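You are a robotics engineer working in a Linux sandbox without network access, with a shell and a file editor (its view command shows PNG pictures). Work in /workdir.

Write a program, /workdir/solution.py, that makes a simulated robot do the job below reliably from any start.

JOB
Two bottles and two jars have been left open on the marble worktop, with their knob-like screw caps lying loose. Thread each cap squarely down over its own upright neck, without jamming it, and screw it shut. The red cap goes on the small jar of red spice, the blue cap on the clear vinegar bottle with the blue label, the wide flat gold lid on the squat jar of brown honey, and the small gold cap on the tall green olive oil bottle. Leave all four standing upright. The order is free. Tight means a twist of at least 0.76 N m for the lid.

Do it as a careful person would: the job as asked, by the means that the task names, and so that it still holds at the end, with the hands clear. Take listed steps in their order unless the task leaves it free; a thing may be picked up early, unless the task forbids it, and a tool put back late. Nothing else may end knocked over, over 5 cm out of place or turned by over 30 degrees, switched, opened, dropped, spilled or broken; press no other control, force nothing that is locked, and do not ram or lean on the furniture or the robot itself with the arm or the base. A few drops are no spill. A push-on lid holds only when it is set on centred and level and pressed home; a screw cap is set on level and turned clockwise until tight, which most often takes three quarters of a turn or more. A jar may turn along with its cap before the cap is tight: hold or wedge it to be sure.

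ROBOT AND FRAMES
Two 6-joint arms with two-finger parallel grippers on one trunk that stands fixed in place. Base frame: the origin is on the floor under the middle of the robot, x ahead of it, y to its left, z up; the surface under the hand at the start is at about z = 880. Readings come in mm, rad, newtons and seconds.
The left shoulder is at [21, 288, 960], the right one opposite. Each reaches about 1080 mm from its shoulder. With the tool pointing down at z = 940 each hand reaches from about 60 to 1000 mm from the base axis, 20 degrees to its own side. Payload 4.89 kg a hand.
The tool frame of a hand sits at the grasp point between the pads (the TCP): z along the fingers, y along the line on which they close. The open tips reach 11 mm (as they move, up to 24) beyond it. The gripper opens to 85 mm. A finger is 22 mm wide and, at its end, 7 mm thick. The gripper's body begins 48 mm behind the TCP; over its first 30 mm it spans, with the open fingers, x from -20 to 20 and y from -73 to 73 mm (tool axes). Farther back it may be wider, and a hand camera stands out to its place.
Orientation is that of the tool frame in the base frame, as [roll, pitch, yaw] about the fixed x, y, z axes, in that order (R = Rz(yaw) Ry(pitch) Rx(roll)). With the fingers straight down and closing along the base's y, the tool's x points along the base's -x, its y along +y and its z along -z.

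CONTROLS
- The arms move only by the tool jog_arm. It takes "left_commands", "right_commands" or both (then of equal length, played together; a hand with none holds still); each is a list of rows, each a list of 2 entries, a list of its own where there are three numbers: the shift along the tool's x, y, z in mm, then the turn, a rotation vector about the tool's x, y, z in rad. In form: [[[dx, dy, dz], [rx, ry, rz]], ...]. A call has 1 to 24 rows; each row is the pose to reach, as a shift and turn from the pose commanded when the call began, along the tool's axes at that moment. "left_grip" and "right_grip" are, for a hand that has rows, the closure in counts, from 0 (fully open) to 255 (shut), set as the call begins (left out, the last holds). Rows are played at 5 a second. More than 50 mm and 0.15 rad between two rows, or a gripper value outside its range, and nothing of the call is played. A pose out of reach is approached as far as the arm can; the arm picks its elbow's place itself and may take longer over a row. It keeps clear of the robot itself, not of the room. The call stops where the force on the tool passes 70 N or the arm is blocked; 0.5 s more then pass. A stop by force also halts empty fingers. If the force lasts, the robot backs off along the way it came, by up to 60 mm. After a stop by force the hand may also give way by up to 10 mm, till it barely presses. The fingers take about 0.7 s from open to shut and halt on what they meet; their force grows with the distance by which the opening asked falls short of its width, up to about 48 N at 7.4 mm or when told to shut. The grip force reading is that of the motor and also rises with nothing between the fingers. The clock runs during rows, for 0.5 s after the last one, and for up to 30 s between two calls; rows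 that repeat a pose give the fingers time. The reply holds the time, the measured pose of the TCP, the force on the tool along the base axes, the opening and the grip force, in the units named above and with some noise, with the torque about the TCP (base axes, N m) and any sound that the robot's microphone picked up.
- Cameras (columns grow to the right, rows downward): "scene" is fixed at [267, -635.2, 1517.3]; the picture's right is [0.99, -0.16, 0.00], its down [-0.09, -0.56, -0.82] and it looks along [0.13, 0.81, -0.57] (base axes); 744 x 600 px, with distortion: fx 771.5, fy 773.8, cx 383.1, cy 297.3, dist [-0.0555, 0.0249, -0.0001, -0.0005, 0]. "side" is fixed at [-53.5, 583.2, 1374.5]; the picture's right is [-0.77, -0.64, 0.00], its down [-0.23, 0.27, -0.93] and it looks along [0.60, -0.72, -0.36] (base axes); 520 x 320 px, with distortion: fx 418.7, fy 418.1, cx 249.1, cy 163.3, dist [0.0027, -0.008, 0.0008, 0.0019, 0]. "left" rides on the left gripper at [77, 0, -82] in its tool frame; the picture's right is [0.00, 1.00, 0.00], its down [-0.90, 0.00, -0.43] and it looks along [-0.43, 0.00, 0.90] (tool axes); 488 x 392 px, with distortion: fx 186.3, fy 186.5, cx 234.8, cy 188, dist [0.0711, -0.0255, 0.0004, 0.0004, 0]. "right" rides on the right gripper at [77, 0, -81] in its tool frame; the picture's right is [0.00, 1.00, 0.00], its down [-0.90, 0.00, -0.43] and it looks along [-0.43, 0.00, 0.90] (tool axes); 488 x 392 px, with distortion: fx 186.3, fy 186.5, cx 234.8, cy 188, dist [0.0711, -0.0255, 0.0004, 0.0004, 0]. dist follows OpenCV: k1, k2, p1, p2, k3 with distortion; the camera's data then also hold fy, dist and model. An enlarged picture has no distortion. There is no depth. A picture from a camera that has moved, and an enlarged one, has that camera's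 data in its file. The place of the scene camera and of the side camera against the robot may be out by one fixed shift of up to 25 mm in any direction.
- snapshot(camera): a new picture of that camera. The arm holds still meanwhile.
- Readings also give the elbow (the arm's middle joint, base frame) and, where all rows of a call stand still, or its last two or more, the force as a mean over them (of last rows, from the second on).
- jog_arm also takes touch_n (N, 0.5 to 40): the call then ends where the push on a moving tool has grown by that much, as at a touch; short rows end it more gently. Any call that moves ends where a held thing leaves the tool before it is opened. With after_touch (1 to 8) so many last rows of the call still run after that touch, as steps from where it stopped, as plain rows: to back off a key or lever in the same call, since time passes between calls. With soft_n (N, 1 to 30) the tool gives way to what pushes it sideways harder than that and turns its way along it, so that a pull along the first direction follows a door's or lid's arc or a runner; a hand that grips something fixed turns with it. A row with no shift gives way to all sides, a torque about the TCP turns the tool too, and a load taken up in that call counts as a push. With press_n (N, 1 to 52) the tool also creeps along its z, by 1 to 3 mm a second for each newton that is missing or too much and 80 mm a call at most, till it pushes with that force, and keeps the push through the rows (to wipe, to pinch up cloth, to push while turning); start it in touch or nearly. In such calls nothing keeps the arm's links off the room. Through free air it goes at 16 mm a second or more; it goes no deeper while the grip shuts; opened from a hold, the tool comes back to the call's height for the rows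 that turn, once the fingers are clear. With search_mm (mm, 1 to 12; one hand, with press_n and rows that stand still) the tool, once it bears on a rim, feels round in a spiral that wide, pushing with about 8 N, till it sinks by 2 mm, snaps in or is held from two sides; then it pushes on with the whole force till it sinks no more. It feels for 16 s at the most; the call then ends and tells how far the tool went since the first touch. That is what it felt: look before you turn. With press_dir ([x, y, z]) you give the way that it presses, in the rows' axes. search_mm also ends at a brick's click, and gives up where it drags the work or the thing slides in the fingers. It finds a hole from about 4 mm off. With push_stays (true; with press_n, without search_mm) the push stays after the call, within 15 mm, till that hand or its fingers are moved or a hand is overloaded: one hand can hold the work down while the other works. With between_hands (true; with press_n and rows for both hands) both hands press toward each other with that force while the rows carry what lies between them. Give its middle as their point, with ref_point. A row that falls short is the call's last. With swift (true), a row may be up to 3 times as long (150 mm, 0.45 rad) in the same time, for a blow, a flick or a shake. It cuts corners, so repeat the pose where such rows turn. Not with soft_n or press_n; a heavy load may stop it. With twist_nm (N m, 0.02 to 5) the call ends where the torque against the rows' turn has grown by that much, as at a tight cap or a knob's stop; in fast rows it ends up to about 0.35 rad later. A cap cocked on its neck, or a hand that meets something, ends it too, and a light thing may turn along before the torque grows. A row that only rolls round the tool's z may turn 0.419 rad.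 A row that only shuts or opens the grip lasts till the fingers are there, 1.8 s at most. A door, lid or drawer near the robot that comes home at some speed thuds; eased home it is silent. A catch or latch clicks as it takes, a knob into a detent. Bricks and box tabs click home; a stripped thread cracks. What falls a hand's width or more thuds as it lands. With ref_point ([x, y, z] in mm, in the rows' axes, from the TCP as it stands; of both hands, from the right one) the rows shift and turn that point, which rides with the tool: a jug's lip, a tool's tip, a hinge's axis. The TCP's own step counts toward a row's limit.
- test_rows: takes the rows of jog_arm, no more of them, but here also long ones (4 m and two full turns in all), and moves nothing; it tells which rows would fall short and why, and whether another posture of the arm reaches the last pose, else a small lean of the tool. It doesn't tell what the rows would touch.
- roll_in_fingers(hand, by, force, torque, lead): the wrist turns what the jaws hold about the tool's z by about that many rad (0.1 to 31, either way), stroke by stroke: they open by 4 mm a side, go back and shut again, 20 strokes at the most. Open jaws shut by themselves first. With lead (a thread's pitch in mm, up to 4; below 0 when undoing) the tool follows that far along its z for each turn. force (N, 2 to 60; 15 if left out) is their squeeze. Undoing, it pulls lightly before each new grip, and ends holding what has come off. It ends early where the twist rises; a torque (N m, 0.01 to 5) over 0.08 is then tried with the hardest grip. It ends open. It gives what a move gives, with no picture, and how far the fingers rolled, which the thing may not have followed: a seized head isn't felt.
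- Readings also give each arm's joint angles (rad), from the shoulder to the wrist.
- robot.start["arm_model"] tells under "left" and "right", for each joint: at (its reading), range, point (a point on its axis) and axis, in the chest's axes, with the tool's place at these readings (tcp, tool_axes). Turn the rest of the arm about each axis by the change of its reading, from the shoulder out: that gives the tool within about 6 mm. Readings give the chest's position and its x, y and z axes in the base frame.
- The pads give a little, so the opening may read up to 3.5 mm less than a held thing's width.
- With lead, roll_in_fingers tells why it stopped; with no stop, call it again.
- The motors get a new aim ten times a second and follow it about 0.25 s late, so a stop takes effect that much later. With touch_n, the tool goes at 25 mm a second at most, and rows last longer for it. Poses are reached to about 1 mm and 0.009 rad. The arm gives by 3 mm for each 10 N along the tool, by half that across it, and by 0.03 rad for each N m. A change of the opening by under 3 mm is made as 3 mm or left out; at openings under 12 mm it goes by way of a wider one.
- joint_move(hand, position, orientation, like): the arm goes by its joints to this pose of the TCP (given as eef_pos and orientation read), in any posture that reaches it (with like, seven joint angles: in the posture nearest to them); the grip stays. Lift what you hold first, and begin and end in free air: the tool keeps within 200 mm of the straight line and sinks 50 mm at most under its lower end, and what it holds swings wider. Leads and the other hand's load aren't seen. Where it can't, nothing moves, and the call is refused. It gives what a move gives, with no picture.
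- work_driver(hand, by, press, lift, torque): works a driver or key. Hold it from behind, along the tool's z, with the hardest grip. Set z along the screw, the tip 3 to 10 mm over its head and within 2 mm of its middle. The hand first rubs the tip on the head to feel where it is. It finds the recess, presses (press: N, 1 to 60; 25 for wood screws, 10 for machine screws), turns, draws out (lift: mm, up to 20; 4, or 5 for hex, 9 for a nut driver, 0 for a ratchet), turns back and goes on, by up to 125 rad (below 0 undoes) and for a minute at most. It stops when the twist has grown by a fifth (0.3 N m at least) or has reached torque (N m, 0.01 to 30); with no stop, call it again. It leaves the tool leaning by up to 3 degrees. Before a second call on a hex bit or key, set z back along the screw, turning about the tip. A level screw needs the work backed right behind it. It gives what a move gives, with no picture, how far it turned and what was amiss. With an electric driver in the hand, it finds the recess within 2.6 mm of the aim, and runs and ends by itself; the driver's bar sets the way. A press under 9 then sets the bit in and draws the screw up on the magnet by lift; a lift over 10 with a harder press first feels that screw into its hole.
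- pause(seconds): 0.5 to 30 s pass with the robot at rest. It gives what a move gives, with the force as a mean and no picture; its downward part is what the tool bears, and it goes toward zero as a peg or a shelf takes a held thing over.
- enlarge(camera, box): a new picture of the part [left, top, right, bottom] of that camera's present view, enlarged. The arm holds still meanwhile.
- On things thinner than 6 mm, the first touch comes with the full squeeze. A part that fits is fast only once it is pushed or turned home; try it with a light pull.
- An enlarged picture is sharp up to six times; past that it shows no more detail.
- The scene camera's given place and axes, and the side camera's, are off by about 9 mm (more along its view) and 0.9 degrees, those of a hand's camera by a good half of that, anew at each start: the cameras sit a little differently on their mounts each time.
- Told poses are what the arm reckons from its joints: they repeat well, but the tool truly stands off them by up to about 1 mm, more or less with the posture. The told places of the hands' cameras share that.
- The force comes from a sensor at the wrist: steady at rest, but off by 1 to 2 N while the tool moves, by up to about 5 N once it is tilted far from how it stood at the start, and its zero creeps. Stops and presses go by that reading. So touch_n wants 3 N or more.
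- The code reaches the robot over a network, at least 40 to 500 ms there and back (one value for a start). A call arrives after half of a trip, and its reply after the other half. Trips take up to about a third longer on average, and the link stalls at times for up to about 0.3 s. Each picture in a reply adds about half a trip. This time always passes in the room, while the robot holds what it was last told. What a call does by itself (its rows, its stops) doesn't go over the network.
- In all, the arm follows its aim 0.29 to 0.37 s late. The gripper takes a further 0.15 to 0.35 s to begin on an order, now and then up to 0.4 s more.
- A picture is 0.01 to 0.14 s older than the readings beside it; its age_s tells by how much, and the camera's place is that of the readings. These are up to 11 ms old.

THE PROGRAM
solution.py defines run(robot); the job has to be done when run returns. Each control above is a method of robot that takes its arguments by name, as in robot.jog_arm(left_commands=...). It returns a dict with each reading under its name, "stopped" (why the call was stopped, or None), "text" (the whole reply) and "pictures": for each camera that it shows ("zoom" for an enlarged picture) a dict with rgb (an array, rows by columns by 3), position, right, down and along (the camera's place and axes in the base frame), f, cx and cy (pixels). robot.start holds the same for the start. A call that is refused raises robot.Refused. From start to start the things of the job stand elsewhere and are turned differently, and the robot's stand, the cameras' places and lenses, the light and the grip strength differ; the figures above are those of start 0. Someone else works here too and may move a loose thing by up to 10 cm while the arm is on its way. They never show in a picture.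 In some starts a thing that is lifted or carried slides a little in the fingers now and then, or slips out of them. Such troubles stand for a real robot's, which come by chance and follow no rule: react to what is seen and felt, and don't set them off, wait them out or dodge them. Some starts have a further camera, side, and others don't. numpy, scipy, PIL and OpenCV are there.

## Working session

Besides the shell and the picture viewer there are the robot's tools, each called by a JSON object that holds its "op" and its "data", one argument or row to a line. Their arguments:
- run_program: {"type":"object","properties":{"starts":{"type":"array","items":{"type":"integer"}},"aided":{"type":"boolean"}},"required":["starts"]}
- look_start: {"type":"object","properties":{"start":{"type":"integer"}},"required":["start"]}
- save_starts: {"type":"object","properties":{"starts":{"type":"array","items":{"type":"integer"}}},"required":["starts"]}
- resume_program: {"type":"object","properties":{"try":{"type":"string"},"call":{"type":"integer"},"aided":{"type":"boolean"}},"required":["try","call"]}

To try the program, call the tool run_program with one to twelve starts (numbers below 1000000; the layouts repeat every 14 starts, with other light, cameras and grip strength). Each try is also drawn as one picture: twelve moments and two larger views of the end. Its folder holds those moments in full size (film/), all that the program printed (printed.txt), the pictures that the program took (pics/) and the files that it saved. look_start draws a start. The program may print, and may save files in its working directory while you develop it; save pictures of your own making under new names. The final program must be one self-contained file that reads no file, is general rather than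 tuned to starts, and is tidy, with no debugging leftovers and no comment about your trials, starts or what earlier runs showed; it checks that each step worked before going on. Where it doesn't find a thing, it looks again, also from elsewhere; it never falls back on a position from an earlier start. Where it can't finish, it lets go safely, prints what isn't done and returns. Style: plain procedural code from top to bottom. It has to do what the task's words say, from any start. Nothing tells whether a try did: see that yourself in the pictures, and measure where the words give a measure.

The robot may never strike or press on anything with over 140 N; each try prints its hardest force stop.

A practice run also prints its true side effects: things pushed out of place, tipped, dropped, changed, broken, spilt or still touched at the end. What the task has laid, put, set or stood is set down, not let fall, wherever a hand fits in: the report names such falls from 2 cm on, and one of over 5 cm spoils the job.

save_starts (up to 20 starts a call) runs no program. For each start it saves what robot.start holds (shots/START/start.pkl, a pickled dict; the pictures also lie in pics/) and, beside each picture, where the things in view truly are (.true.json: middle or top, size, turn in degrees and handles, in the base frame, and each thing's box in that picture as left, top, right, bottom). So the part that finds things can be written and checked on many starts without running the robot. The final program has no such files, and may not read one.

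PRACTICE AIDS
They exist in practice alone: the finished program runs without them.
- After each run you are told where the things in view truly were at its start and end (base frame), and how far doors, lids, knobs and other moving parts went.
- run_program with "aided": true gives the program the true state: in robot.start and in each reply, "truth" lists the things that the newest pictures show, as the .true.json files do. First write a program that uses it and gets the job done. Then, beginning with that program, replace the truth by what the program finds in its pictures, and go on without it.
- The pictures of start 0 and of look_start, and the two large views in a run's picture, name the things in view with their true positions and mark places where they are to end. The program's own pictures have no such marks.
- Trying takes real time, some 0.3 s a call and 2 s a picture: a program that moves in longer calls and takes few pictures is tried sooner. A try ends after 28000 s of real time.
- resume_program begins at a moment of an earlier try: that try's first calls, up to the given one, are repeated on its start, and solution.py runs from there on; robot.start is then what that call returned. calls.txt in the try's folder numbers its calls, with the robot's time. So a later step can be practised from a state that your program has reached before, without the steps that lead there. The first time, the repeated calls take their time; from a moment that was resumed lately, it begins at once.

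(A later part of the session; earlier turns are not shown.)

```bash
cd /workdir/dev; wc -l src/*; cat src/a_head.py src/b_geom.py src/c_move.py
```

```text
   62 src/a_head.py
  134 src/b_geom.py
  203 src/c_move.py
  253 src/d_see.py
  215 src/e_plan.py
  112 src/f_look.py
  382 src/g_steps.py
 1361 total
"""Screw four loose caps onto their bottles and jars.

Each cap is first set on its neck from above; then one hand holds the vessel from the side and the other turns the cap.
Lengths are in mm and angles in rad, in the base frame; heights in the tables are above the worktop.
"""
import itertools

import cv2
import numpy as np
from scipy.optimize import least_squares
from scipy.signal import fftconvolve
from scipy.spatial.distance import cdist
from scipy.spatial.transform import Rotation

# outline: (radius, height) of stacked cylinders; rings: radii of the round edges seen from above;
# patches: (height, radius, share) of discs in which at least that share shows the thing's colour.
VESSELS = {
    'vinegar bottle': dict(cap='blue cap', width=66, height=233, outline=[(33, 160), (26, 185), (17, 233)],
                           grips=(75, 100, 125), rings=(9, 17), colour='blue', patches=[(213, 20, 0.1)]),
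    'spice jar': dict(cap='red cap', width=43, height=100, outline=[(22, 82), (19, 100)],
                      grips=(48, 56), rings=(11, 19), colour='red', patches=[(50, 16, 0.6), (80, 16, 0.6)]),
    'oil bottle': dict(cap='small gold cap', width=62, height=288, outline=[(40, 210), (28, 228), (16, 288)],
                       grips=(90, 125, 160), rings=(9, 17), colour='green',
                       patches=[(120, 28, 0.3), (200, 28, 0.3)]),
    'honey jar': dict(cap='gold lid', width=70, height=96, outline=[(35, 78), (29, 96)],
                      grips=(48, 56), rings=(19, 30), colour='brown', patches=[(50, 24, 0.6), (80, 24, 0.6)]),
}
# depth: how far a cap's lower edge ends under the rim; twist: what it is tightened to (N m);
# firm: the least twist that will do where the pads slip on a narrow cap before that.
CAPS = {
    'blue cap': dict(width=32, height=18, depth=14, rings=(12, 19), colour='blue', twist=0.82, firm=0.4),
    'red cap': dict(width=39, height=18, depth=14, rings=(15, 22), colour='red', twist=0.82, firm=0.45),
    'gold lid': dict(width=60, height=14, depth=11, rings=(22, 33), colour='gold', twist=1.1, firm=0.85),
    'small gold cap': dict(width=33, height=20, depth=16, rings=(12, 19), colour='gold', twist=0.82, firm=0.4),
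}
THINGS = {**VESSELS, **CAPS}
WORKTOP = 880.0
FREE_DEPTH = 200
ROUNDS = 26
LEAN = np.pi / 4

HANDS = ('left', 'right')
OTHER = {'left': 'right', 'right': 'left'}
SIDE = {'left': 1, 'right': -1}
UP = np.array([0.0, 0.0, 1.0])
DOWN = np.diag([-1.0, 1.0, -1.0])
STILL = [[0, 0, 0], [0, 0, 0]]

# The left arm; the right one is its mirror image.
ARM_FOOT = np.array([60.0, 420.0, 960.0])
JOINT_LOW = np.array([-2.9, -1.6, 0.25, -1.1, -2.85, -2.98])
JOINT_HIGH = np.array([2.9, 1.9, 2.8, 4.7, 2.85, 2.98])
RESTS = np.array([[swivel, -0.27, 1.3, 1.03, np.pi / 2, swivel] for swivel in (-0.75, -0.4, -0.07, 0.25)])
ASIDE = RESTS[0]
ROLLS, ROLL_STEP, STROKE = 42, 0.14, 21
MAST = (-70, 0, 40, 2000)
FINGER_BALLS = 46
SHOULDER_BULGE = 32
CAMERA_PLACE = np.array([77.0, 0.0, -81.0])
CAMERA_AXES = Rotation.from_euler('zy', [np.pi / 2, -0.4445]).as_matrix()


# ---------------------------------------------------------------- the robot's shape

def turn(axis, angle):
    return Rotation.from_euler(axis, angle).as_matrix()


def forward(hand, q):
    """For rows of joint angles: the tool's places and axes, and balls that cover the arm."""
    q1, q2, q3, q4, q5, q6 = np.atleast_2d(q).T[:, :, None]
    out = np.hstack([np.cos(q1), -np.sin(q1), 0 * q1])
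    side = np.cross(UP, out)
    shoulder = ARM_FOOT - 138 * side
    upper_end = shoulder + 425 * (np.sin(q2) * out + np.cos(q2) * UP)
    elbow = upper_end + 131 * side
    wrist1 = elbow + 392 * (np.sin(q2 + q3) * out + np.cos(q2 + q3) * UP)
    wrist2 = wrist1 - 127 * side
    pitch = q2 + q3 - q4
    link = np.cos(pitch) * out - np.sin(pitch) * UP
    wrist3 = wrist2 + 100 * link
    z = -np.cos(q5) * side - np.sin(q5) * np.cross(link, side)
    x = -np.cos(q6) * link + np.sin(q6) * np.cross(z, link)
    rods = [(shoulder + 138 * side, shoulder, 56, 3), (shoulder, upper_end, 56, 8),
            (upper_end - 15 * side, elbow + 10 * side, 64, 3), (elbow, wrist1, 46, 9),
            (wrist1 + 20 * side, wrist2, 46, 4), (wrist2 - 20 * link, wrist3, 46, 4),
            (wrist3 - 20 * z, wrist3 + 115 * z, 42, 6)]
    centres = np.concatenate([np.linspace(a, b, n, axis=1) for a, b, _, n in rods], 1)
    radii = np.concatenate([np.full(n, r) for _, _, r, n in rods])
    mirror = np.array([1, SIDE[hand], 1])
    axes = np.stack([x * mirror, np.cross(z * mirror, x * mirror), z * mirror], -1)
    return (wrist3 + 242 * z) * mirror, axes, centres * mirror, radii


def inverse(hand, places, axes, flip=1):
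    """Joint angles for tool poses, with the wrist bent one way or the other; nan where out of reach."""
    mirror = np.array([1, SIDE[hand], 1])
    places = np.atleast_2d(places) * mirror
    axes = np.broadcast_to(axes, (len(places), 3, 3))
    x, z = axes[:, :, 0] * mirror, axes[:, :, 2] * mirror
    wrist3 = places - 242 * z - ARM_FOOT
    with np.errstate(invalid='ignore'):
        q1 = -np.arctan2(wrist3[:, 1], wrist3[:, 0]) - np.arcsin(134 / np.hypot(wrist3[:, 0], wrist3[:, 1]))
        out = np.stack([np.cos(q1), -np.sin(q1), 0 * q1], -1)
        q5 = flip * np.arccos(-np.vecdot(z, np.cross(UP, out)))
        pitch = np.arctan2(-flip * np.vecdot(z, out), -flip * z[:, 2])
        link = np.cos(pitch)[:, None] * out - np.sin(pitch)[:, None] * UP
        wrist2 = wrist3 - 100 * link
        reach, rise = np.vecdot(wrist2, out), wrist2[:, 2]
        q3 = np.arccos((reach ** 2 + rise ** 2 - 425 ** 2 - 392 ** 2) / (2 * 425 * 392))
    q2 = np.arctan2(reach, rise) - np.arctan2(392 * np.sin(q3), 425 + 392 * np.cos(q3))
    q4 = (q2 + q3 - pitch + 1.3) % (2 * np.pi) - 1.3
    q6 = np.arctan2(np.vecdot(x, np.cross(z, link)), -np.vecdot(x, link))
    q = np.stack([q1, q2, q3, q4, q5, q6], -1)
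    q[~np.all((q > JOINT_LOW) & (q < JOINT_HIGH), -1) | (np.abs(q5) < 0.3)] = np.nan
    return q


def tip_reach(gap):
    """How far the finger tips reach beyond the TCP at this opening."""
    return np.sqrt(57 ** 2 - (gap / 2 - 6) ** 2) - 32.6


def hand_balls(gap):
    """Balls (x, y, z, radius) in the tool frame that cover the fingers, then the body and the camera."""
    half, tip = gap / 2, tip_reach(gap)
    fingers, body = [], [(79, 0, -96, 22), (55, 0, -112, 10)]
    for s in (-1, 1):
        fingers += [(x, s * (half + 3.5), tip - 3.5, 4) for x in (-8, 0, 8)]
        fingers += [(x, s * (half + 6.5), tip - d, 7) for x in (-5, 5) for d in (12, 23, 34)]
        for x in (-10, 10):
            fingers += [(x, s * y, z, 11) for y, z in np.linspace([half + 21, tip - 50], [58, -60 - 0.28 * gap], 4)]
            fingers += [(x, s * y, z, 11) for y, z in np.linspace([half + 8, tip - 47], [16, -64], 3)]
        body += [(0, s * 12, -67, 21), (0, s * 26, -83, 20), (-43, s * 6, -91, 13), (-43, s * 6, -107, 13)]
    body += [(26 * np.cos(a), 26 * np.sin(a), -110, 14) for a in np.arange(8) * np.pi / 4]
    return np.array(fingers + body)


def arm_balls(hand, q, gap):
    """Centres (poses x balls x 3) and radii of the balls that cover a hand and then its arm."""
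    places, axes, centres, radii = forward(hand, q)
    balls = hand_balls(gap)
    hand_centres = places[:, None] + balls[:, :3] @ axes.transpose(0, 2, 1)
    return np.concatenate([hand_centres, centres], 1), np.concatenate([balls[:, 3], radii])


def posts_of(state, names):
    """Upright cylinders (x, y, radius, top) that cover these things."""
    posts = []
    for name in names:
        thing = THINGS[name]
        outline = thing.get('outline', [(thing['width'] / 2, thing['height'])])
        if name in state['capped']:
            outline = outline + [(CAPS[thing['cap']]['width'] / 2, thing['height'] + 8)]
        posts += [(*state['place'][name], radius, state['table'] + top) for radius, top in outline]
    return posts


def posts_around(state, but=()):
    return posts_of(state, [name for name in state['place'] if name not in but]) + [MAST]


def gap_to_posts(balls, posts):
    """For each pose, the least distance between the balls and the posts; -inf for one out of reach."""
    centres, radii = balls
    gaps = np.full(centres.shape[:-1], np.inf)
    for x, y, radius, top in posts:
        beside = np.hypot(centres[..., 0] - x, centres[..., 1] - y) - radius
        above = centres[..., 2] - top
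        outside = np.hypot(np.maximum(beside, 0), np.maximum(above, 0))
        gaps = np.minimum(gaps, outside + np.minimum(np.maximum(beside, above), 0) - radii)
    return np.nan_to_num(gaps.min(-1), nan=-np.inf)


def gap_to_level(balls, near_x, z):
    """For each pose, how far the balls keep out of the space beyond near_x and under z."""
    centres, radii = balls
    return (np.maximum(near_x - centres[..., 0], centres[..., 2] - z) - radii).min(-1)


def gap_to_arm(balls, other):
    """For each pose, the least distance between the balls and those of the other arm in one pose."""
    centres, radii = balls
    gaps = (cdist(centres.reshape(-1, 3), other[0][0]) - other[1]).min(-1).reshape(centres.shape[:-1]) - radii
    return np.nan_to_num(gaps.min(-1), nan=-np.inf)


def gap_to_own_arm(balls):
    """For each pose, the least distance from a hand and its last link to its own shoulder, upper arm and forearm."""
    centres, radii = balls
    hand, arm = np.r_[:len(radii) - 37, -6:0], np.r_[-37:-14]
    gaps = np.linalg.norm(centres[:, hand, None] - centres[:, None, arm], axis=-1) - radii[hand, None] - radii[arm]
    gaps[..., :3] -= SHOULDER_BULGE
    return gaps.min((1, 2))


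# ---------------------------------------------------------------- moving

def pose_of(state, hand):
    now = state['now']
    return np.array(now[hand + '_eef_pos'], float), turn('xyz', now[hand + '_orientation'])


def joints_of(state, hand):
    return np.delete(np.array(state['now'][hand + '_joint angles'], float), 2)


def opening_of(state, hand):
    return float(np.clip(state['now'][hand + '_finger_gap'], 0, 85))


def torque_of(state, hand):
    return np.array(state['now'][hand + '_wrist_torque'], float)


def standing_balls(state, hand):
    return arm_balls(hand, joints_of(state, hand), opening_of(state, hand))


def room_for(state, hand, q, but=(), gap=None):
    """For each row of joint angles, the distance to the things and to the other arm, now and when it holds."""
    balls = arm_balls(hand, q, opening_of(state, hand) if gap is None else gap)
    others = [standing_balls(state, OTHER[hand])]
    if state['hold'] and state['hold']['capper'] == hand:
        others.append(arm_balls(OTHER[hand], state['hold']['way'][0], opening_of(state, OTHER[hand])))
    return np.min([gap_to_posts(balls, posts_around(state, but))] + [gap_to_arm(balls, other) for other in others], 0)


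def row_to(start, place, axes):
    return [(start[1].T @ (place - start[0])).tolist(), Rotation.from_matrix(start[1].T @ axes).as_rotvec().tolist()]


def play(state, paths, **options):
    """Run each hand through its list of poses. Returns why the robot stopped early, or None."""
    count = max(len(poses) for poses in paths.values())
    paths = {hand: poses + poses[-1:] * (count - len(poses)) for hand, poses in paths.items()}
    for first in range(0, count, 21):
        rows = {hand + '_commands': [row_to(state['aim'][hand], *pose) for pose in poses[first:first + 21]]
                for hand, poses in paths.items()}
        state['now'] = now = state['robot'].jog_arm(**rows, **options)
        short = 'out of reach' in now['text']
        for hand, poses in paths.items():
            state['aim'][hand] = poses[first:first + 21][-1]
            if now['stopped'] or short or 'press_n' in options:
                place, axes = pose_of(state, hand)
                load = now[hand + '_force'][2] if 'press_n' in options else 0
                state['aim'][hand] = (place - 0.3 * load * UP, axes)
        for hand, cap in list(state['carried'].items()):
            if opening_of(state, hand) < CAPS[cap]['width'] - 5:
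                del state['carried'][hand]
                raise RuntimeError(f'the {cap} has slipped out of the fingers')
        if short:
            raise RuntimeError('an arm fell short of its pose')
        if now['stopped']:
            return now['stopped']
    return None


def line(start, end, step=45.0, swivel=0.14):
    """Poses along a straight line, no more than a step or a swivel apart."""
    spin = Rotation.from_matrix(start[1].T @ end[1]).as_rotvec()
    count = int(max(np.linalg.norm(end[0] - start[0]) / step, np.linalg.norm(spin) / swivel)) + 1
    return [(start[0] + (end[0] - start[0]) * t, start[1] @ Rotation.from_rotvec(spin * t).as_matrix())
            for t in np.arange(1, count + 1) / count]


def glide(state, hand, place, axes, step=45.0, **options):
    """Move straight to a pose. Only with touch_n may the move be stopped; then it tells so."""
    poses = line(state['aim'][hand], (place, axes), step)
    stopped = play(state, {hand: poses + poses[-1:]}, **options)
    if stopped and 'touch_n' not in options:
        raise RuntimeError(f'the {hand} hand was stopped on its way')
    return stopped


def settle(state, hand, place, axes):
    """Take out what is left between the measured pose and the wanted one."""
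    for _ in range(3):
        measured = pose_of(state, hand)
        shift, spin = row_to(measured, place, axes)
        if np.linalg.norm(shift) < 0.6 and np.linalg.norm(spin[:2]) < 0.007:
            break
        state['aim'][hand] = measured
        glide(state, hand, place, axes)
    state['aim'][hand] = (place, axes)


def counts(gap):
    return int(np.clip(255 * (1 - gap / 85), 0, 255))


def grip(state, hand, gap):
    play(state, {hand: [state['aim'][hand]]}, **{hand + '_grip': counts(gap)})
    return opening_of(state, hand)


def crossing(hand, start, end, step=45):
    """Poses along a straight line, with the hand rolled the way round that the last joint allows."""
    ends = np.vstack([inverse(hand, *start), inverse(hand, *end)])
    if np.isnan(ends).any():
        raise RuntimeError(f'the {hand} hand cannot reach its pose')
    turns = Rotation.from_matrix(forward(hand, np.linspace(*ends, 21))[1])
    spin = 20 * (turns[:-1].inv() * turns[1:]).magnitude().max()
    count = int(max(np.linalg.norm(end[0] - start[0]) / step, spin / 0.135)) + 2
    axes = forward(hand, np.linspace(*ends, count))[1]
    return list(zip(np.linspace(start[0], end[0], count)[1:], axes[1:]))


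def travel(state, hand, place, axes, but=(), gap=None):
    """Take a hand that points down to a pose: up as far as needed, across, and down."""
    start = state['aim'][hand]
    ends = np.vstack([inverse(hand, *start), inverse(hand, place, axes)])
    near = np.linalg.norm(place[:2] - start[0][:2]) < 15 and abs(ends[1, 5] - ends[0, 5]) < 0.2
    margin = min(room_for(state, hand, ends, but).min() - 3, 25) if near else 25
    step = 20 if hand in state['carried'] else 45
    for height in state['table'] + np.arange(0 if near else 100, 460, 20):
        over_start, over_end = [(np.append(p[:2], max(p[2], height)), a) for p, a in (start, (place, axes))]
        if np.isnan(inverse(hand, *over_start)).any() or np.isnan(inverse(hand, *over_end)).any():
            break
        across = crossing(hand, over_start, over_end, step)
        dense = [pose for a, b in zip([over_start] + across, across) for pose in line(a, b, 15, 0.1)]
        if room_for(state, hand, inverse(hand, *map(np.array, zip(*dense))), but).min() >= margin:
            up = line(start, over_start, step) + [over_start] if height > start[0][2] else []
            down = [over_end] + line(over_end, (place, axes), 0.8 * step) if height > place[2] else []
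            options = {} if gap is None else {hand + '_grip': counts(gap)}
            if play(state, {hand: up + across + down + [(place, axes)] * 2}, **options):
                raise RuntimeError(f'the {hand} hand was stopped on its way')
            return
    raise RuntimeError(f'there is no clear way for the {hand} hand')


def swing_route(state, hand, start, goal, other):
    """Joint waypoints that keep an arm high over the worktop and clear of the things and the other arm, if any."""
    posts = posts_around(state)
    margin = min(25, gap_to_posts(arm_balls(hand, [start, goal], 85), posts).min() - 2)

    def clear(a, b, spacing=0.04):
        if a[4] * b[4] < 0 and abs(b[4] - a[4]) < 0.7 * np.abs(b - a).max():
            return False
        balls = arm_balls(hand, np.linspace(a, b, 2 + int(np.abs(b - a).max() / spacing)), 85)
        return (gap_to_level(balls, 230, state['table'] + 170).min() > 0 and gap_to_posts(balls, posts).min() > margin
                and gap_to_own_arm(balls).min() > 5 and gap_to_arm(balls, other).min() > 30)

    if clear(start, goal):
        return [start, goal]
    random = np.random.default_rng(state['round'])
    for spread in np.linspace(0.15, 1.2, 1500 if clear(start, start) and clear(goal, goal) else 0):
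        shares = np.sort(random.uniform(0.1, 0.9, (random.integers(1, 3), 1)), 0)
        vias = start + shares * (goal - start) + spread * random.normal(size=(len(shares), 6)) * [.6, .6, .6, 1, 1, 1]
        route = [start, *vias, goal]
        if np.all((vias > JOINT_LOW) & (vias < JOINT_HIGH)) and np.abs(vias[:, 4]).min() > 0.3:
            if all(clear(a, b, spacing) for spacing in (0.4, 0.04) for a, b in zip(route, route[1:])):
                return route
    return []


def legs_of(route):
    """Waypoints close together along a route; a wrist that bends over does so in one short leg."""
    waypoints = []
    for a, b in zip(route, route[1:]):
        cuts = [0, 1]
        if a[4] * b[4] < 0:
            cuts = sorted(cuts + [(bend - a[4]) / (b[4] - a[4]) for bend in (-0.29, 0.29)])
        for low, high in zip(cuts, cuts[1:]):
            shares = np.linspace(low, high, 2 + int(np.abs(b - a).max() * (high - low) / 0.7))[1:]
            waypoints += [a + (b - a) * share for share in shares]
    return [q for q in waypoints if abs(q[4]) > 0.28]


def swing(state, hand, goal):
    """Move an arm by its joints to any posture high over the worktop."""
    start, other = joints_of(state, hand), standing_balls(state, OTHER[hand])
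    route = swing_route(state, hand, start, goal, other) or swing_route(state, hand, goal, start, other)[::-1]
    if not route:
        raise RuntimeError(f'there is no clear way for the {hand} arm')
    for q in legs_of(route):
        places, axes = forward(hand, q)[:2]
        state['now'] = state['robot'].joint_move(
            hand=hand, position=places[0].tolist(), like=np.insert(q, 2, 0).tolist(),
            orientation=Rotation.from_matrix(axes[0]).as_euler('xyz').tolist())
        state['aim'][hand] = (places[0], axes[0])
        if state['now']['stopped'] or np.abs(joints_of(state, hand) - q).max() > 0.3:
            state['aim'][hand] = pose_of(state, hand)
            raise RuntimeError(f'the {hand} arm was stopped on its way')


def points_down(state, hand):
    return joints_of(state, hand)[4] > 0 and pose_of(state, hand)[1][2, 2] < -0.65


def rest(state, hand, posture=ASIDE):
    """Take an arm out of the way, high on its own side."""
    places, axes = forward(hand, posture)[:2]
    if not points_down(state, hand) or pose_of(state, hand)[1][2, 2] > -0.97:
        swing(state, hand, posture)
    elif np.abs(joints_of(state, hand) - posture).max() > 0.03:
        travel(state, hand, places[0], axes[0])
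```

```bash
cd /workdir/dev; cat src/d_see.py src/f_look.py
```

```text
# ---------------------------------------------------------------- seeing

def picture(state, hand, zoom, middle):
    """An enlarged picture round a direction (tool axes), with the camera's place as seen from the TCP."""
    whole = state['robot'].start['pictures'][hand]
    height, width = whole['rgb'].shape[:2]
    ray = np.asarray(middle, float) @ CAMERA_AXES
    half = np.array([width, height]) / (2 * zoom)
    centre = np.clip(whole['f'] * ray[:2] / ray[2] + [whole['cx'], whole['cy']], half, [width, height] - half)
    box = np.concatenate([centre - half, centre + half])
    view = dict(state['robot'].enlarge(camera=hand, box=box.tolist())['pictures']['zoom'])
    view['axes'] = Rotation.from_matrix(np.column_stack([view['right'], view['down'], view['along']])).as_matrix()
    view['position'] = pose_of(state, hand)[0] + view['axes'] @ CAMERA_AXES.T @ CAMERA_PLACE
    view['hand'] = hand
    return view


def mounted(view, mount):
    """The camera's true place and axes, given how it sits on its mount (shift and turn)."""
    return view['position'] + view['axes'] @ mount[:3], view['axes'] @ Rotation.from_rotvec(mount[3:6]).as_matrix()


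def project(view, mount, points):
    centre, axes = mounted(view, mount)
    local = (points - centre) @ axes
    return view['f'] * local[..., :2] / np.maximum(local[..., 2:], 1e-3) + [view['cx'], view['cy']]


def unproject(view, mount, pixels, z):
    centre, axes = mounted(view, mount)
    rays = (pixels - [view['cx'], view['cy']]) / view['f'] @ axes[:, :2].T + axes[:, 2]
    return centre + rays * (z - centre[2]) / rays[..., 2:]


def seen_from_above(view, mount, image, xs, ys, z):
    """An image of this view laid onto the level z; nan outside the picture and where the fingers may be."""
    image = image.astype(np.float32)
    image[max(int(view['cy'] + 0.12 * view['f']), 0):] = np.nan
    points = np.stack(np.broadcast_arrays(xs[:, None], ys[None, :], z), -1)
    pixels = np.clip(project(view, mount, points), -9, 9999).astype(np.float32)
    return cv2.remap(image, pixels, None, cv2.INTER_LINEAR, borderValue=(np.nan,) * 4)


def matches(a, b, reach, half=14):
    """Rows (i, j in a, i, j in b) of patches of grain that two maps share."""
    found = []
    margin = half + reach
    for i, j in itertools.product(*(range(margin, n - margin, 16) for n in a.shape)):
        window = np.s_[i - half:i + half + 1, j - half:j + half + 1]
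        if not (np.isfinite(a[i, j] + b[i, j]) and 0.004 < a[window].std() < 0.1 and np.isfinite(b[window]).all()):
            continue
        around = np.nan_to_num(b[i - margin:i + margin + 1, j - margin:j + margin + 1])
        score = cv2.matchTemplate(around, a[window], cv2.TM_CCOEFF_NORMED)
        u, v = np.unravel_index(score.argmax(), score.shape)
        if score[u, v] > 0.65 and 0 < u < 2 * reach and 0 < v < 2 * reach:
            s = score[u - 1:u + 2, v - 1:v + 2]
            mixed = (s[0, 2] + s[2, 0] - s[2, 2] - s[0, 0]) / 4
            bend = [[2 * s[1, 1] - s[2, 1] - s[0, 1], mixed], [mixed, 2 * s[1, 1] - s[1, 2] - s[1, 0]]]
            if np.linalg.eigvalsh(bend)[0] > 0.02:
                du, dv = np.linalg.solve(bend, [(s[2, 1] - s[0, 1]) / 2, (s[1, 2] - s[1, 0]) / 2])
                found.append([i, j, i + u + du - reach, j + v + dv - reach])
    return np.reshape(found, (-1, 4))


def fit_mount(views):
    """The camera's shift and turn on its mount, and the worktop's rise, that make the marble's grain agree."""
    cell = 1.5
    xs, ys = np.arange(180, 850, cell), np.arange(-700, 700, cell)
    spread = np.array([6, 6, 6, 0.01, 0.01, 0.01, 3])
    mount = np.zeros(7)
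    for reach, scales in ((30, (4, 1)), (5, (0.7,))):
        z = WORKTOP + mount[6]
        grains = []
        for view in views:
            flat = seen_from_above(view, mount, np.log(view['rgb'].mean(2) + 10), xs, ys, z)
            grains.append(cv2.GaussianBlur(flat, (5, 5), 0.8) - cv2.GaussianBlur(flat, (17, 17), 4))
        pairs = []
        for i, j in itertools.combinations(range(len(views)), 2):
            found = matches(grains[i], grains[j], reach) * cell + [xs[0], ys[0]] * 2
            pairs.append([(views[k], project(views[k], mount, np.insert(ends, 2, z, axis=1)))
                          for k, ends in ((i, found[:, :2]), (j, found[:, 2:]))])

        def misfit(guess):
            ends = [[unproject(view, guess, pixels, WORKTOP + guess[6]) for view, pixels in pair] for pair in pairs]
            return np.concatenate([(a - b)[:, :2].ravel() for a, b in ends] + [guess / spread])

        for scale in scales:
            fit = least_squares(misfit, mount, loss='cauchy', f_scale=scale, x_scale=spread)
            mount = fit.x
    return mount if np.sum(np.abs(fit.fun) < 1) > 200 else None


def ramp(x, zero, one):
    return np.clip((x - zero) / (one - zero), 0, 1)


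def white_of(views):
    """The colour of the marble's brighter half, which stands for white."""
    pixels = np.concatenate([view['rgb'][::4, ::4].reshape(-1, 3) for view in views]).astype(float)
    return np.median(pixels[pixels.sum(1) >= np.median(pixels.sum(1))], 0)


def colour_map(view, colour):
    """How much each pixel looks like this colour, from 0 to 1."""
    balanced = cv2.GaussianBlur(view['rgb'], (3, 3), 0.7) / white_of([view])
    h, s, v = cv2.split(cv2.cvtColor(balanced.astype(np.float32), cv2.COLOR_RGB2HSV))
    middle, half, soft = {'red': (2, 14, 5), 'gold': (49, 10, 5), 'blue': (222, 16, 10), 'green': (105, 35, 12),
                          'brown': (5, 25, 20)}[colour]
    hue = ramp(np.abs((h - middle + 180) % 360 - 180), half + soft, half)
    if colour == 'red':
        return hue * ramp(s, 0.3, 0.5) * ramp(v, 0.45, 0.65)
    if colour == 'green':
        return hue * ramp(s, 0.08, 0.22) * ramp(v, 0.05, 0.15)
    if colour == 'brown':
        return (0.3 + 0.7 * hue * ramp(s, 0.08, 0.25)) * ramp(v, 0.5, 0.3)
    return hue * (ramp(s, 0.25, 0.45) if colour == 'gold' else ramp(s, 0.12, 0.35)) * ramp(v, 0.2, 0.35)


def ring_kernel(inner, outer, cell):
    """Offsets from the middle as complex numbers, and which of them lie between two radii."""
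    steps = np.arange(-int(outer / cell), int(outer / cell) + 1) * cell
    offsets = steps[:, None] + 1j * steps[None, :]
    return offsets, (np.abs(offsets) >= inner) & (np.abs(offsets) <= outer)


def edge_field(view, mount, xs, ys, z):
    """Edges on the level z as complex numbers: twice the angle of their normal, and a strength up to 1."""
    flat = cv2.GaussianBlur(seen_from_above(view, mount, np.log(view['rgb'] + 25.0), xs, ys, z), (5, 5), 1.1)
    along_x, along_y = np.nan_to_num(np.gradient(flat, axis=(0, 1)))
    field = ((along_x + 1j * along_y) ** 2).sum(2)
    return field / (np.abs(field) + 0.02 ** 2), np.isfinite(flat[..., 0])


def ring_search(state, views, xy, z, rings, reach, cell):
    """The place within reach of xy round which edges on the level z run in rings, and how well (up to 1)."""
    offsets, inside = ring_kernel(*rings, cell)
    rim = len(offsets) // 2
    span = np.arange(-rim - int(reach / cell), rim + int(reach / cell) + 1) * cell
    fields, seen = zip(*(edge_field(view, state['mount'][view['hand']], xy[0] + span, xy[1] + span, z)
                         for view in views))
    field = np.sum(fields, 0)
    support = np.maximum(fftconvolve(np.sum(seen, 0), inside, 'valid'), inside.sum() * min(len(views), 2))
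    score = fftconvolve(field, inside * np.exp(-2j * np.angle(offsets)), 'valid').real / support
    u, v = np.unravel_index(score.argmax(), score.shape)
    centre = complex(span[u + rim], span[v + rim])

    strong = np.abs(field) > 0.4
    points = (span[:, None] + 1j * span[None, :])[strong]
    normals = np.exp(0.5j * np.angle(field[strong]))
    across = np.column_stack([-normals.imag, normals.real])
    for tolerance in (3, 2, 1.5, 1, 1, 1):
        arms = points - centre
        miss = (arms * normals.conj()).imag
        weight = (np.abs(arms) > rings[0]) * (np.abs(arms) < rings[1]) * np.abs(field[strong]) ** 2
        weight = weight / (1 + (miss / tolerance) ** 2) ** 2
        centre += complex(*np.linalg.solve(across.T @ (across * weight[:, None]) + np.eye(2),
                                           across.T @ (weight * miss)))
    return xy + [centre.real, centre.imag], score[u, v]


def looks_of(state, name):
    """What shows of a thing from above: its top's height, its ring radii, its colour and coloured patches."""
    thing = THINGS[name]
    if name in VESSELS and name not in state['capped']:
        return thing['height'] - 4, thing['rings'], thing['colour'], thing['patches']
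    cap = CAPS[thing.get('cap', name)]
    top = thing['height'] + (3 if name in VESSELS else -3)
    return top, cap['rings'], cap['colour'], [(top, 0.45 * cap['width'], 0.7)]


def colour_score(state, views, name, xs, ys):
    """For a grid of places, how well all views agree that the thing's colour is there."""
    _, rings, colour, patches = looks_of(state, name)
    cell = xs[1] - xs[0]
    total, count = np.zeros((2, len(xs), len(ys)))
    for view in views:
        mask = cv2.GaussianBlur(colour_map(view, colour), (0, 0), view['f'] / 300)
        for height, radius, share in patches:
            flat = seen_from_above(view, state['mount'][view['hand']], mask, xs, ys, state['table'] + height)
            disc = ring_kernel(0, radius, cell)[1]
            seen = cv2.filter2D(np.isfinite(flat).astype(np.float32), -1, disc / disc.sum()) > 0.9
            found = np.minimum(cv2.filter2D(np.nan_to_num(flat), -1, disc / disc.sum()) / share, 1)
            if name in CAPS:
                border = ring_kernel(rings[1] + 2, rings[1] + 10, cell)[1]
                found *= ramp(cv2.filter2D(np.nan_to_num(flat), -1, border / border.sum()), 0.6, 0.1)
            total += seen * np.log(np.maximum(found, 0) + 0.1) / len(patches)
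            count += seen / len(patches)
    return np.exp((total + 0.5 * np.log(0.1)) / (count + 0.5))


def find(state, views, name, found):
    """Where a thing stands, by its colour and its round top, apart from those found already; or None."""
    xs, ys = np.arange(200, 720, 4.0), np.arange(-620, 560, 4.0)
    score = colour_score(state, views, name, xs, ys)
    if name in CAPS and 'front' in state:
        score[xs > state['front'] + FREE_DEPTH] = 0
    for other, xy in found.items():
        apart = (THINGS[name]['width'] + THINGS[other]['width']) / 2 - 8
        score[np.hypot(xs[:, None] - xy[0], ys - xy[1]) < apart] = 0
    top, rings = looks_of(state, name)[:2]
    candidates = []
    for _ in range(4):
        u, v = np.unravel_index(score.argmax(), score.shape)
        xy, roundness = ring_search(state, views, np.array([xs[u], ys[v]]), state['table'] + top, rings,
                                    12 if name in CAPS else 24, 0.8)
        candidates.append(((score[u, v] - 0.1) * roundness, score[u, v], roundness, xy))
        score[np.hypot(xs[:, None] - xs[u], ys - ys[v]) < 30] = 0
    _, colourful, roundness, xy = max(candidates, key=lambda candidate: candidate[0])
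    return xy if colourful > 0.3 and roundness > 0.12 else None


def find_all(state, views):
    """The places of the vessels and of the caps that lie loose, and the names of those that don't show."""
    elsewhere = [VESSELS[name]['cap'] for name in state['capped']] + list(state['carried'].values())
    found, missing = {}, []
    for name in THINGS:
        if name not in elsewhere:
            xy = find(state, views, name, found)
            if xy is None:
                missing.append(name)
            else:
                found[name] = xy
    return found, missing


def squareness(state, view, xy):
    """The direction that the faces of the square bottle point in, from the edges of its shoulder."""
    offsets, inside = ring_kernel(26, 40, 0.5)
    span = offsets[:, 0].real
    field = edge_field(view, state['mount'][view['hand']], xy[0] + span, xy[1] + span, state['table'] + 200)[0]
    return np.angle(np.sum(field[inside] ** 2)) / 4


def shades_of(state, view, cap, xy):
    """How a cap's colour changes from its middle to its edge, which tells its top from its open side."""
    rings = np.outer(np.linspace(0.05, 0.45, 17) * CAPS[cap]['width'], np.exp(2j * np.pi * np.arange(60) / 60))
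    top = np.full(rings.shape, state['table'] + CAPS[cap]['height'])
    pixels = project(view, state['mount'][view['hand']], np.dstack([xy[0] + rings.real, xy[1] + rings.imag, top]))
    levels = np.log(np.median(cv2.remap(view['rgb'], pixels.astype(np.float32), None, cv2.INTER_LINEAR), 1) + 25.0)
    return levels - levels.mean(0)


def box_of(state, view, cap):
    """The middle, the longer side and the direction of a side of the smallest box round a cap's colour."""
    span, xy = np.arange(-45, 45, 0.5), state['place'][cap]
    flat = seen_from_above(view, state['mount'][view['hand']], colour_map(view, CAPS[cap]['colour']),
                           xy[0] + span, xy[1] + span, state['table'] + 0.6 * CAPS[cap]['width'])
    labels = cv2.connectedComponents((flat > 0.4).astype(np.uint8))[1]
    blob = np.argmax(np.bincount(labels[60:120, 60:120].ravel(), minlength=2)[1:]) + 1
    middle, sides, angle = cv2.minAreaRect((span[np.argwhere(labels == blob)] + xy).astype(np.float32))
    return np.array(middle), max(sides), np.radians(angle)


# ---------------------------------------------------------------- looking round

def look_with_both(state, poses, zoom, middle):
    """Take both hands, high over everything, to their poses, and a picture from each."""
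    paths = {hand: crossing(hand, state['aim'][hand], poses[hand]) + [poses[hand]] * 2 for hand in HANDS}
    if play(state, paths, **{hand + '_grip': 0 for hand in HANDS if hand not in state['carried']}):
        raise RuntimeError('a hand was stopped on its way')
    return [picture(state, hand, zoom, middle) for hand in HANDS]


def calibrate(state):
    """Find how the hands' cameras sit on their mounts, from views of the marble at several rolls and leans."""
    views = []
    for shift in (0, 50):
        for x, y, roll, lean in ((330, 230, 0, -0.35), (570, 230, 0, 0.44), (430, 360, 0, 0), (430, 220, 1.5, 0),
                                 (430, 220, 0, 0), (430, 220, -1.5, 0), (430, 220, -2.7, 0)):
            poses = {hand: (np.array([x, SIDE[hand] * (y + shift), WORKTOP + 395]),
                            turn('z', SIDE[hand] * roll) @ turn('y', lean) @ DOWN) for hand in HANDS}
            views += look_with_both(state, poses, 2, (-0.185, 0, 1))
        mounts = {hand: fit_mount([view for view in views if view['hand'] == hand]) for hand in HANDS}
        if all(mount is not None for mount in mounts.values()):
            state['mount'] = mounts
            state['table'] = WORKTOP + np.mean([mount[6] for mount in mounts.values()])
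            return
    raise RuntimeError('the cameras could not be calibrated')


def survey(state):
    """Find the vessels and the loose caps, looking again from elsewhere if need be. Returns what doesn't show."""
    views = []
    for x, shift in ((480, 0), (390, 60), (540, -50)):
        for y in (320, 180, 40):
            poses = {hand: (np.array([x, y + shift - 450 * (hand == 'right'), state['table'] + 410]), DOWN)
                     for hand in HANDS}
            views += look_with_both(state, poses, 1.4, (-0.1, 0, 1))
        found, missing = find_all(state, views)
        if not missing:
            break
    for name in VESSELS:
        if name in missing or VESSELS[name]['cap'] in missing:
            # The cap may have come off this neck, or fallen onto it.
            capped = state['capped'] ^ {name}
            found_so, missing_so = find_all({**state, 'capped': capped}, views)
            if len(missing_so) < len(missing):
                found, missing, state['capped'] = found_so, missing_so, capped
    state['tight'] &= state['capped']
    state['askew'] &= state['capped']
    for name, xy in found.items():
        if name not in state['place'] or np.linalg.norm(xy - state['place'][name]) > 15:
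            state['home'][name] = xy
    state['place'] = {name: xy for name, xy in state['place'].items() if name in VESSELS} | found
    if found.keys() & CAPS.keys():
        state.setdefault('front', np.median([xy[0] for name, xy in found.items() if name in CAPS]) - 5)
    return missing


def look_down(state, hand, name, roll=None):
    """A picture from straight over a thing, the middle of its rings, and how clearly they show."""
    top, rings = looks_of(state, name)[:2]
    travel(state, hand, *plan_look(state, hand, name, joints_of(state, hand)[5] if roll is None else roll))
    view = picture(state, hand, 3 if rings[1] > 25 else 4, UP)
    return view, *ring_search(state, [view], state['place'][name], state['table'] + top, rings, 12, 0.25)


def sight(state, hand, name, roll=None):
    """Note just where a vessel is; fail if it has been moved."""
    thought = state['place'][name]
    for _ in range(3):
        view, xy, roundness = look_down(state, hand, name, roll)
        if roundness < 0.18 or np.linalg.norm(xy - thought) > 8:
            break
        off_centre = np.linalg.norm(xy - state['place'][name])
        state['place'][name] = xy
        if off_centre < 4:
            if name == 'oil bottle':
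                state['faces'] = squareness(state, view, xy)
            return
    raise RuntimeError(f'the {name} is no longer where it was seen')


def sight_cap(state, hand, cap):
    """Note just where a loose cap is, and tell from its first look how it lies. On edge, also tell how it faces."""
    view, xy, roundness = look_down(state, hand, cap)
    first = state['first'].get(cap)
    if roundness > (0.6 * first['roundness'] if first else 0.18) and np.linalg.norm(xy - state['place'][cap]) < 8:
        state['place'][cap] = xy
        shades = shades_of(state, view, cap, xy)
        first = state['first'].setdefault(cap, dict(roundness=roundness, shades=shades))
        return 'upright' if np.sqrt(np.mean((shades - first['shades']) ** 2)) < 0.11 else 'upside down', None
    middle, length, facing = box_of(state, view, cap)
    if not first or abs(length - CAPS[cap]['width']) > 8:
        raise RuntimeError(f'the {cap} is no longer where it was seen')
    state['place'][cap] = middle
    # Either side of the box may be the cap's face, so they are tried in turn.
    return 'on edge', facing + state['round'] * np.pi / 2


def trim_mount(state, hand, name):
    """Take out what is left of a camera's sideways error, from looks at one neck under three rolls."""
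    rows, seen = [], []
    for roll in (-2.1, 0, 2.1):
        sight(state, hand, name, roll)
        rows.append(np.hstack([np.eye(2), state['aim'][hand][1][:2, :2]]))
        seen.append(state['place'][name])
    fit, misfit = np.linalg.lstsq(np.vstack(rows), np.concatenate(seen))[:2]
    if len(misfit) == 0 or misfit[0] > 4:
        raise RuntimeError(f'the {name} did not stay in place')
    state['mount'][hand][:3] -= np.append(fit[2:], 0) @ CAMERA_AXES
    state['place'][name] = fit[:2]
    state['trimmed'].add(hand)
```

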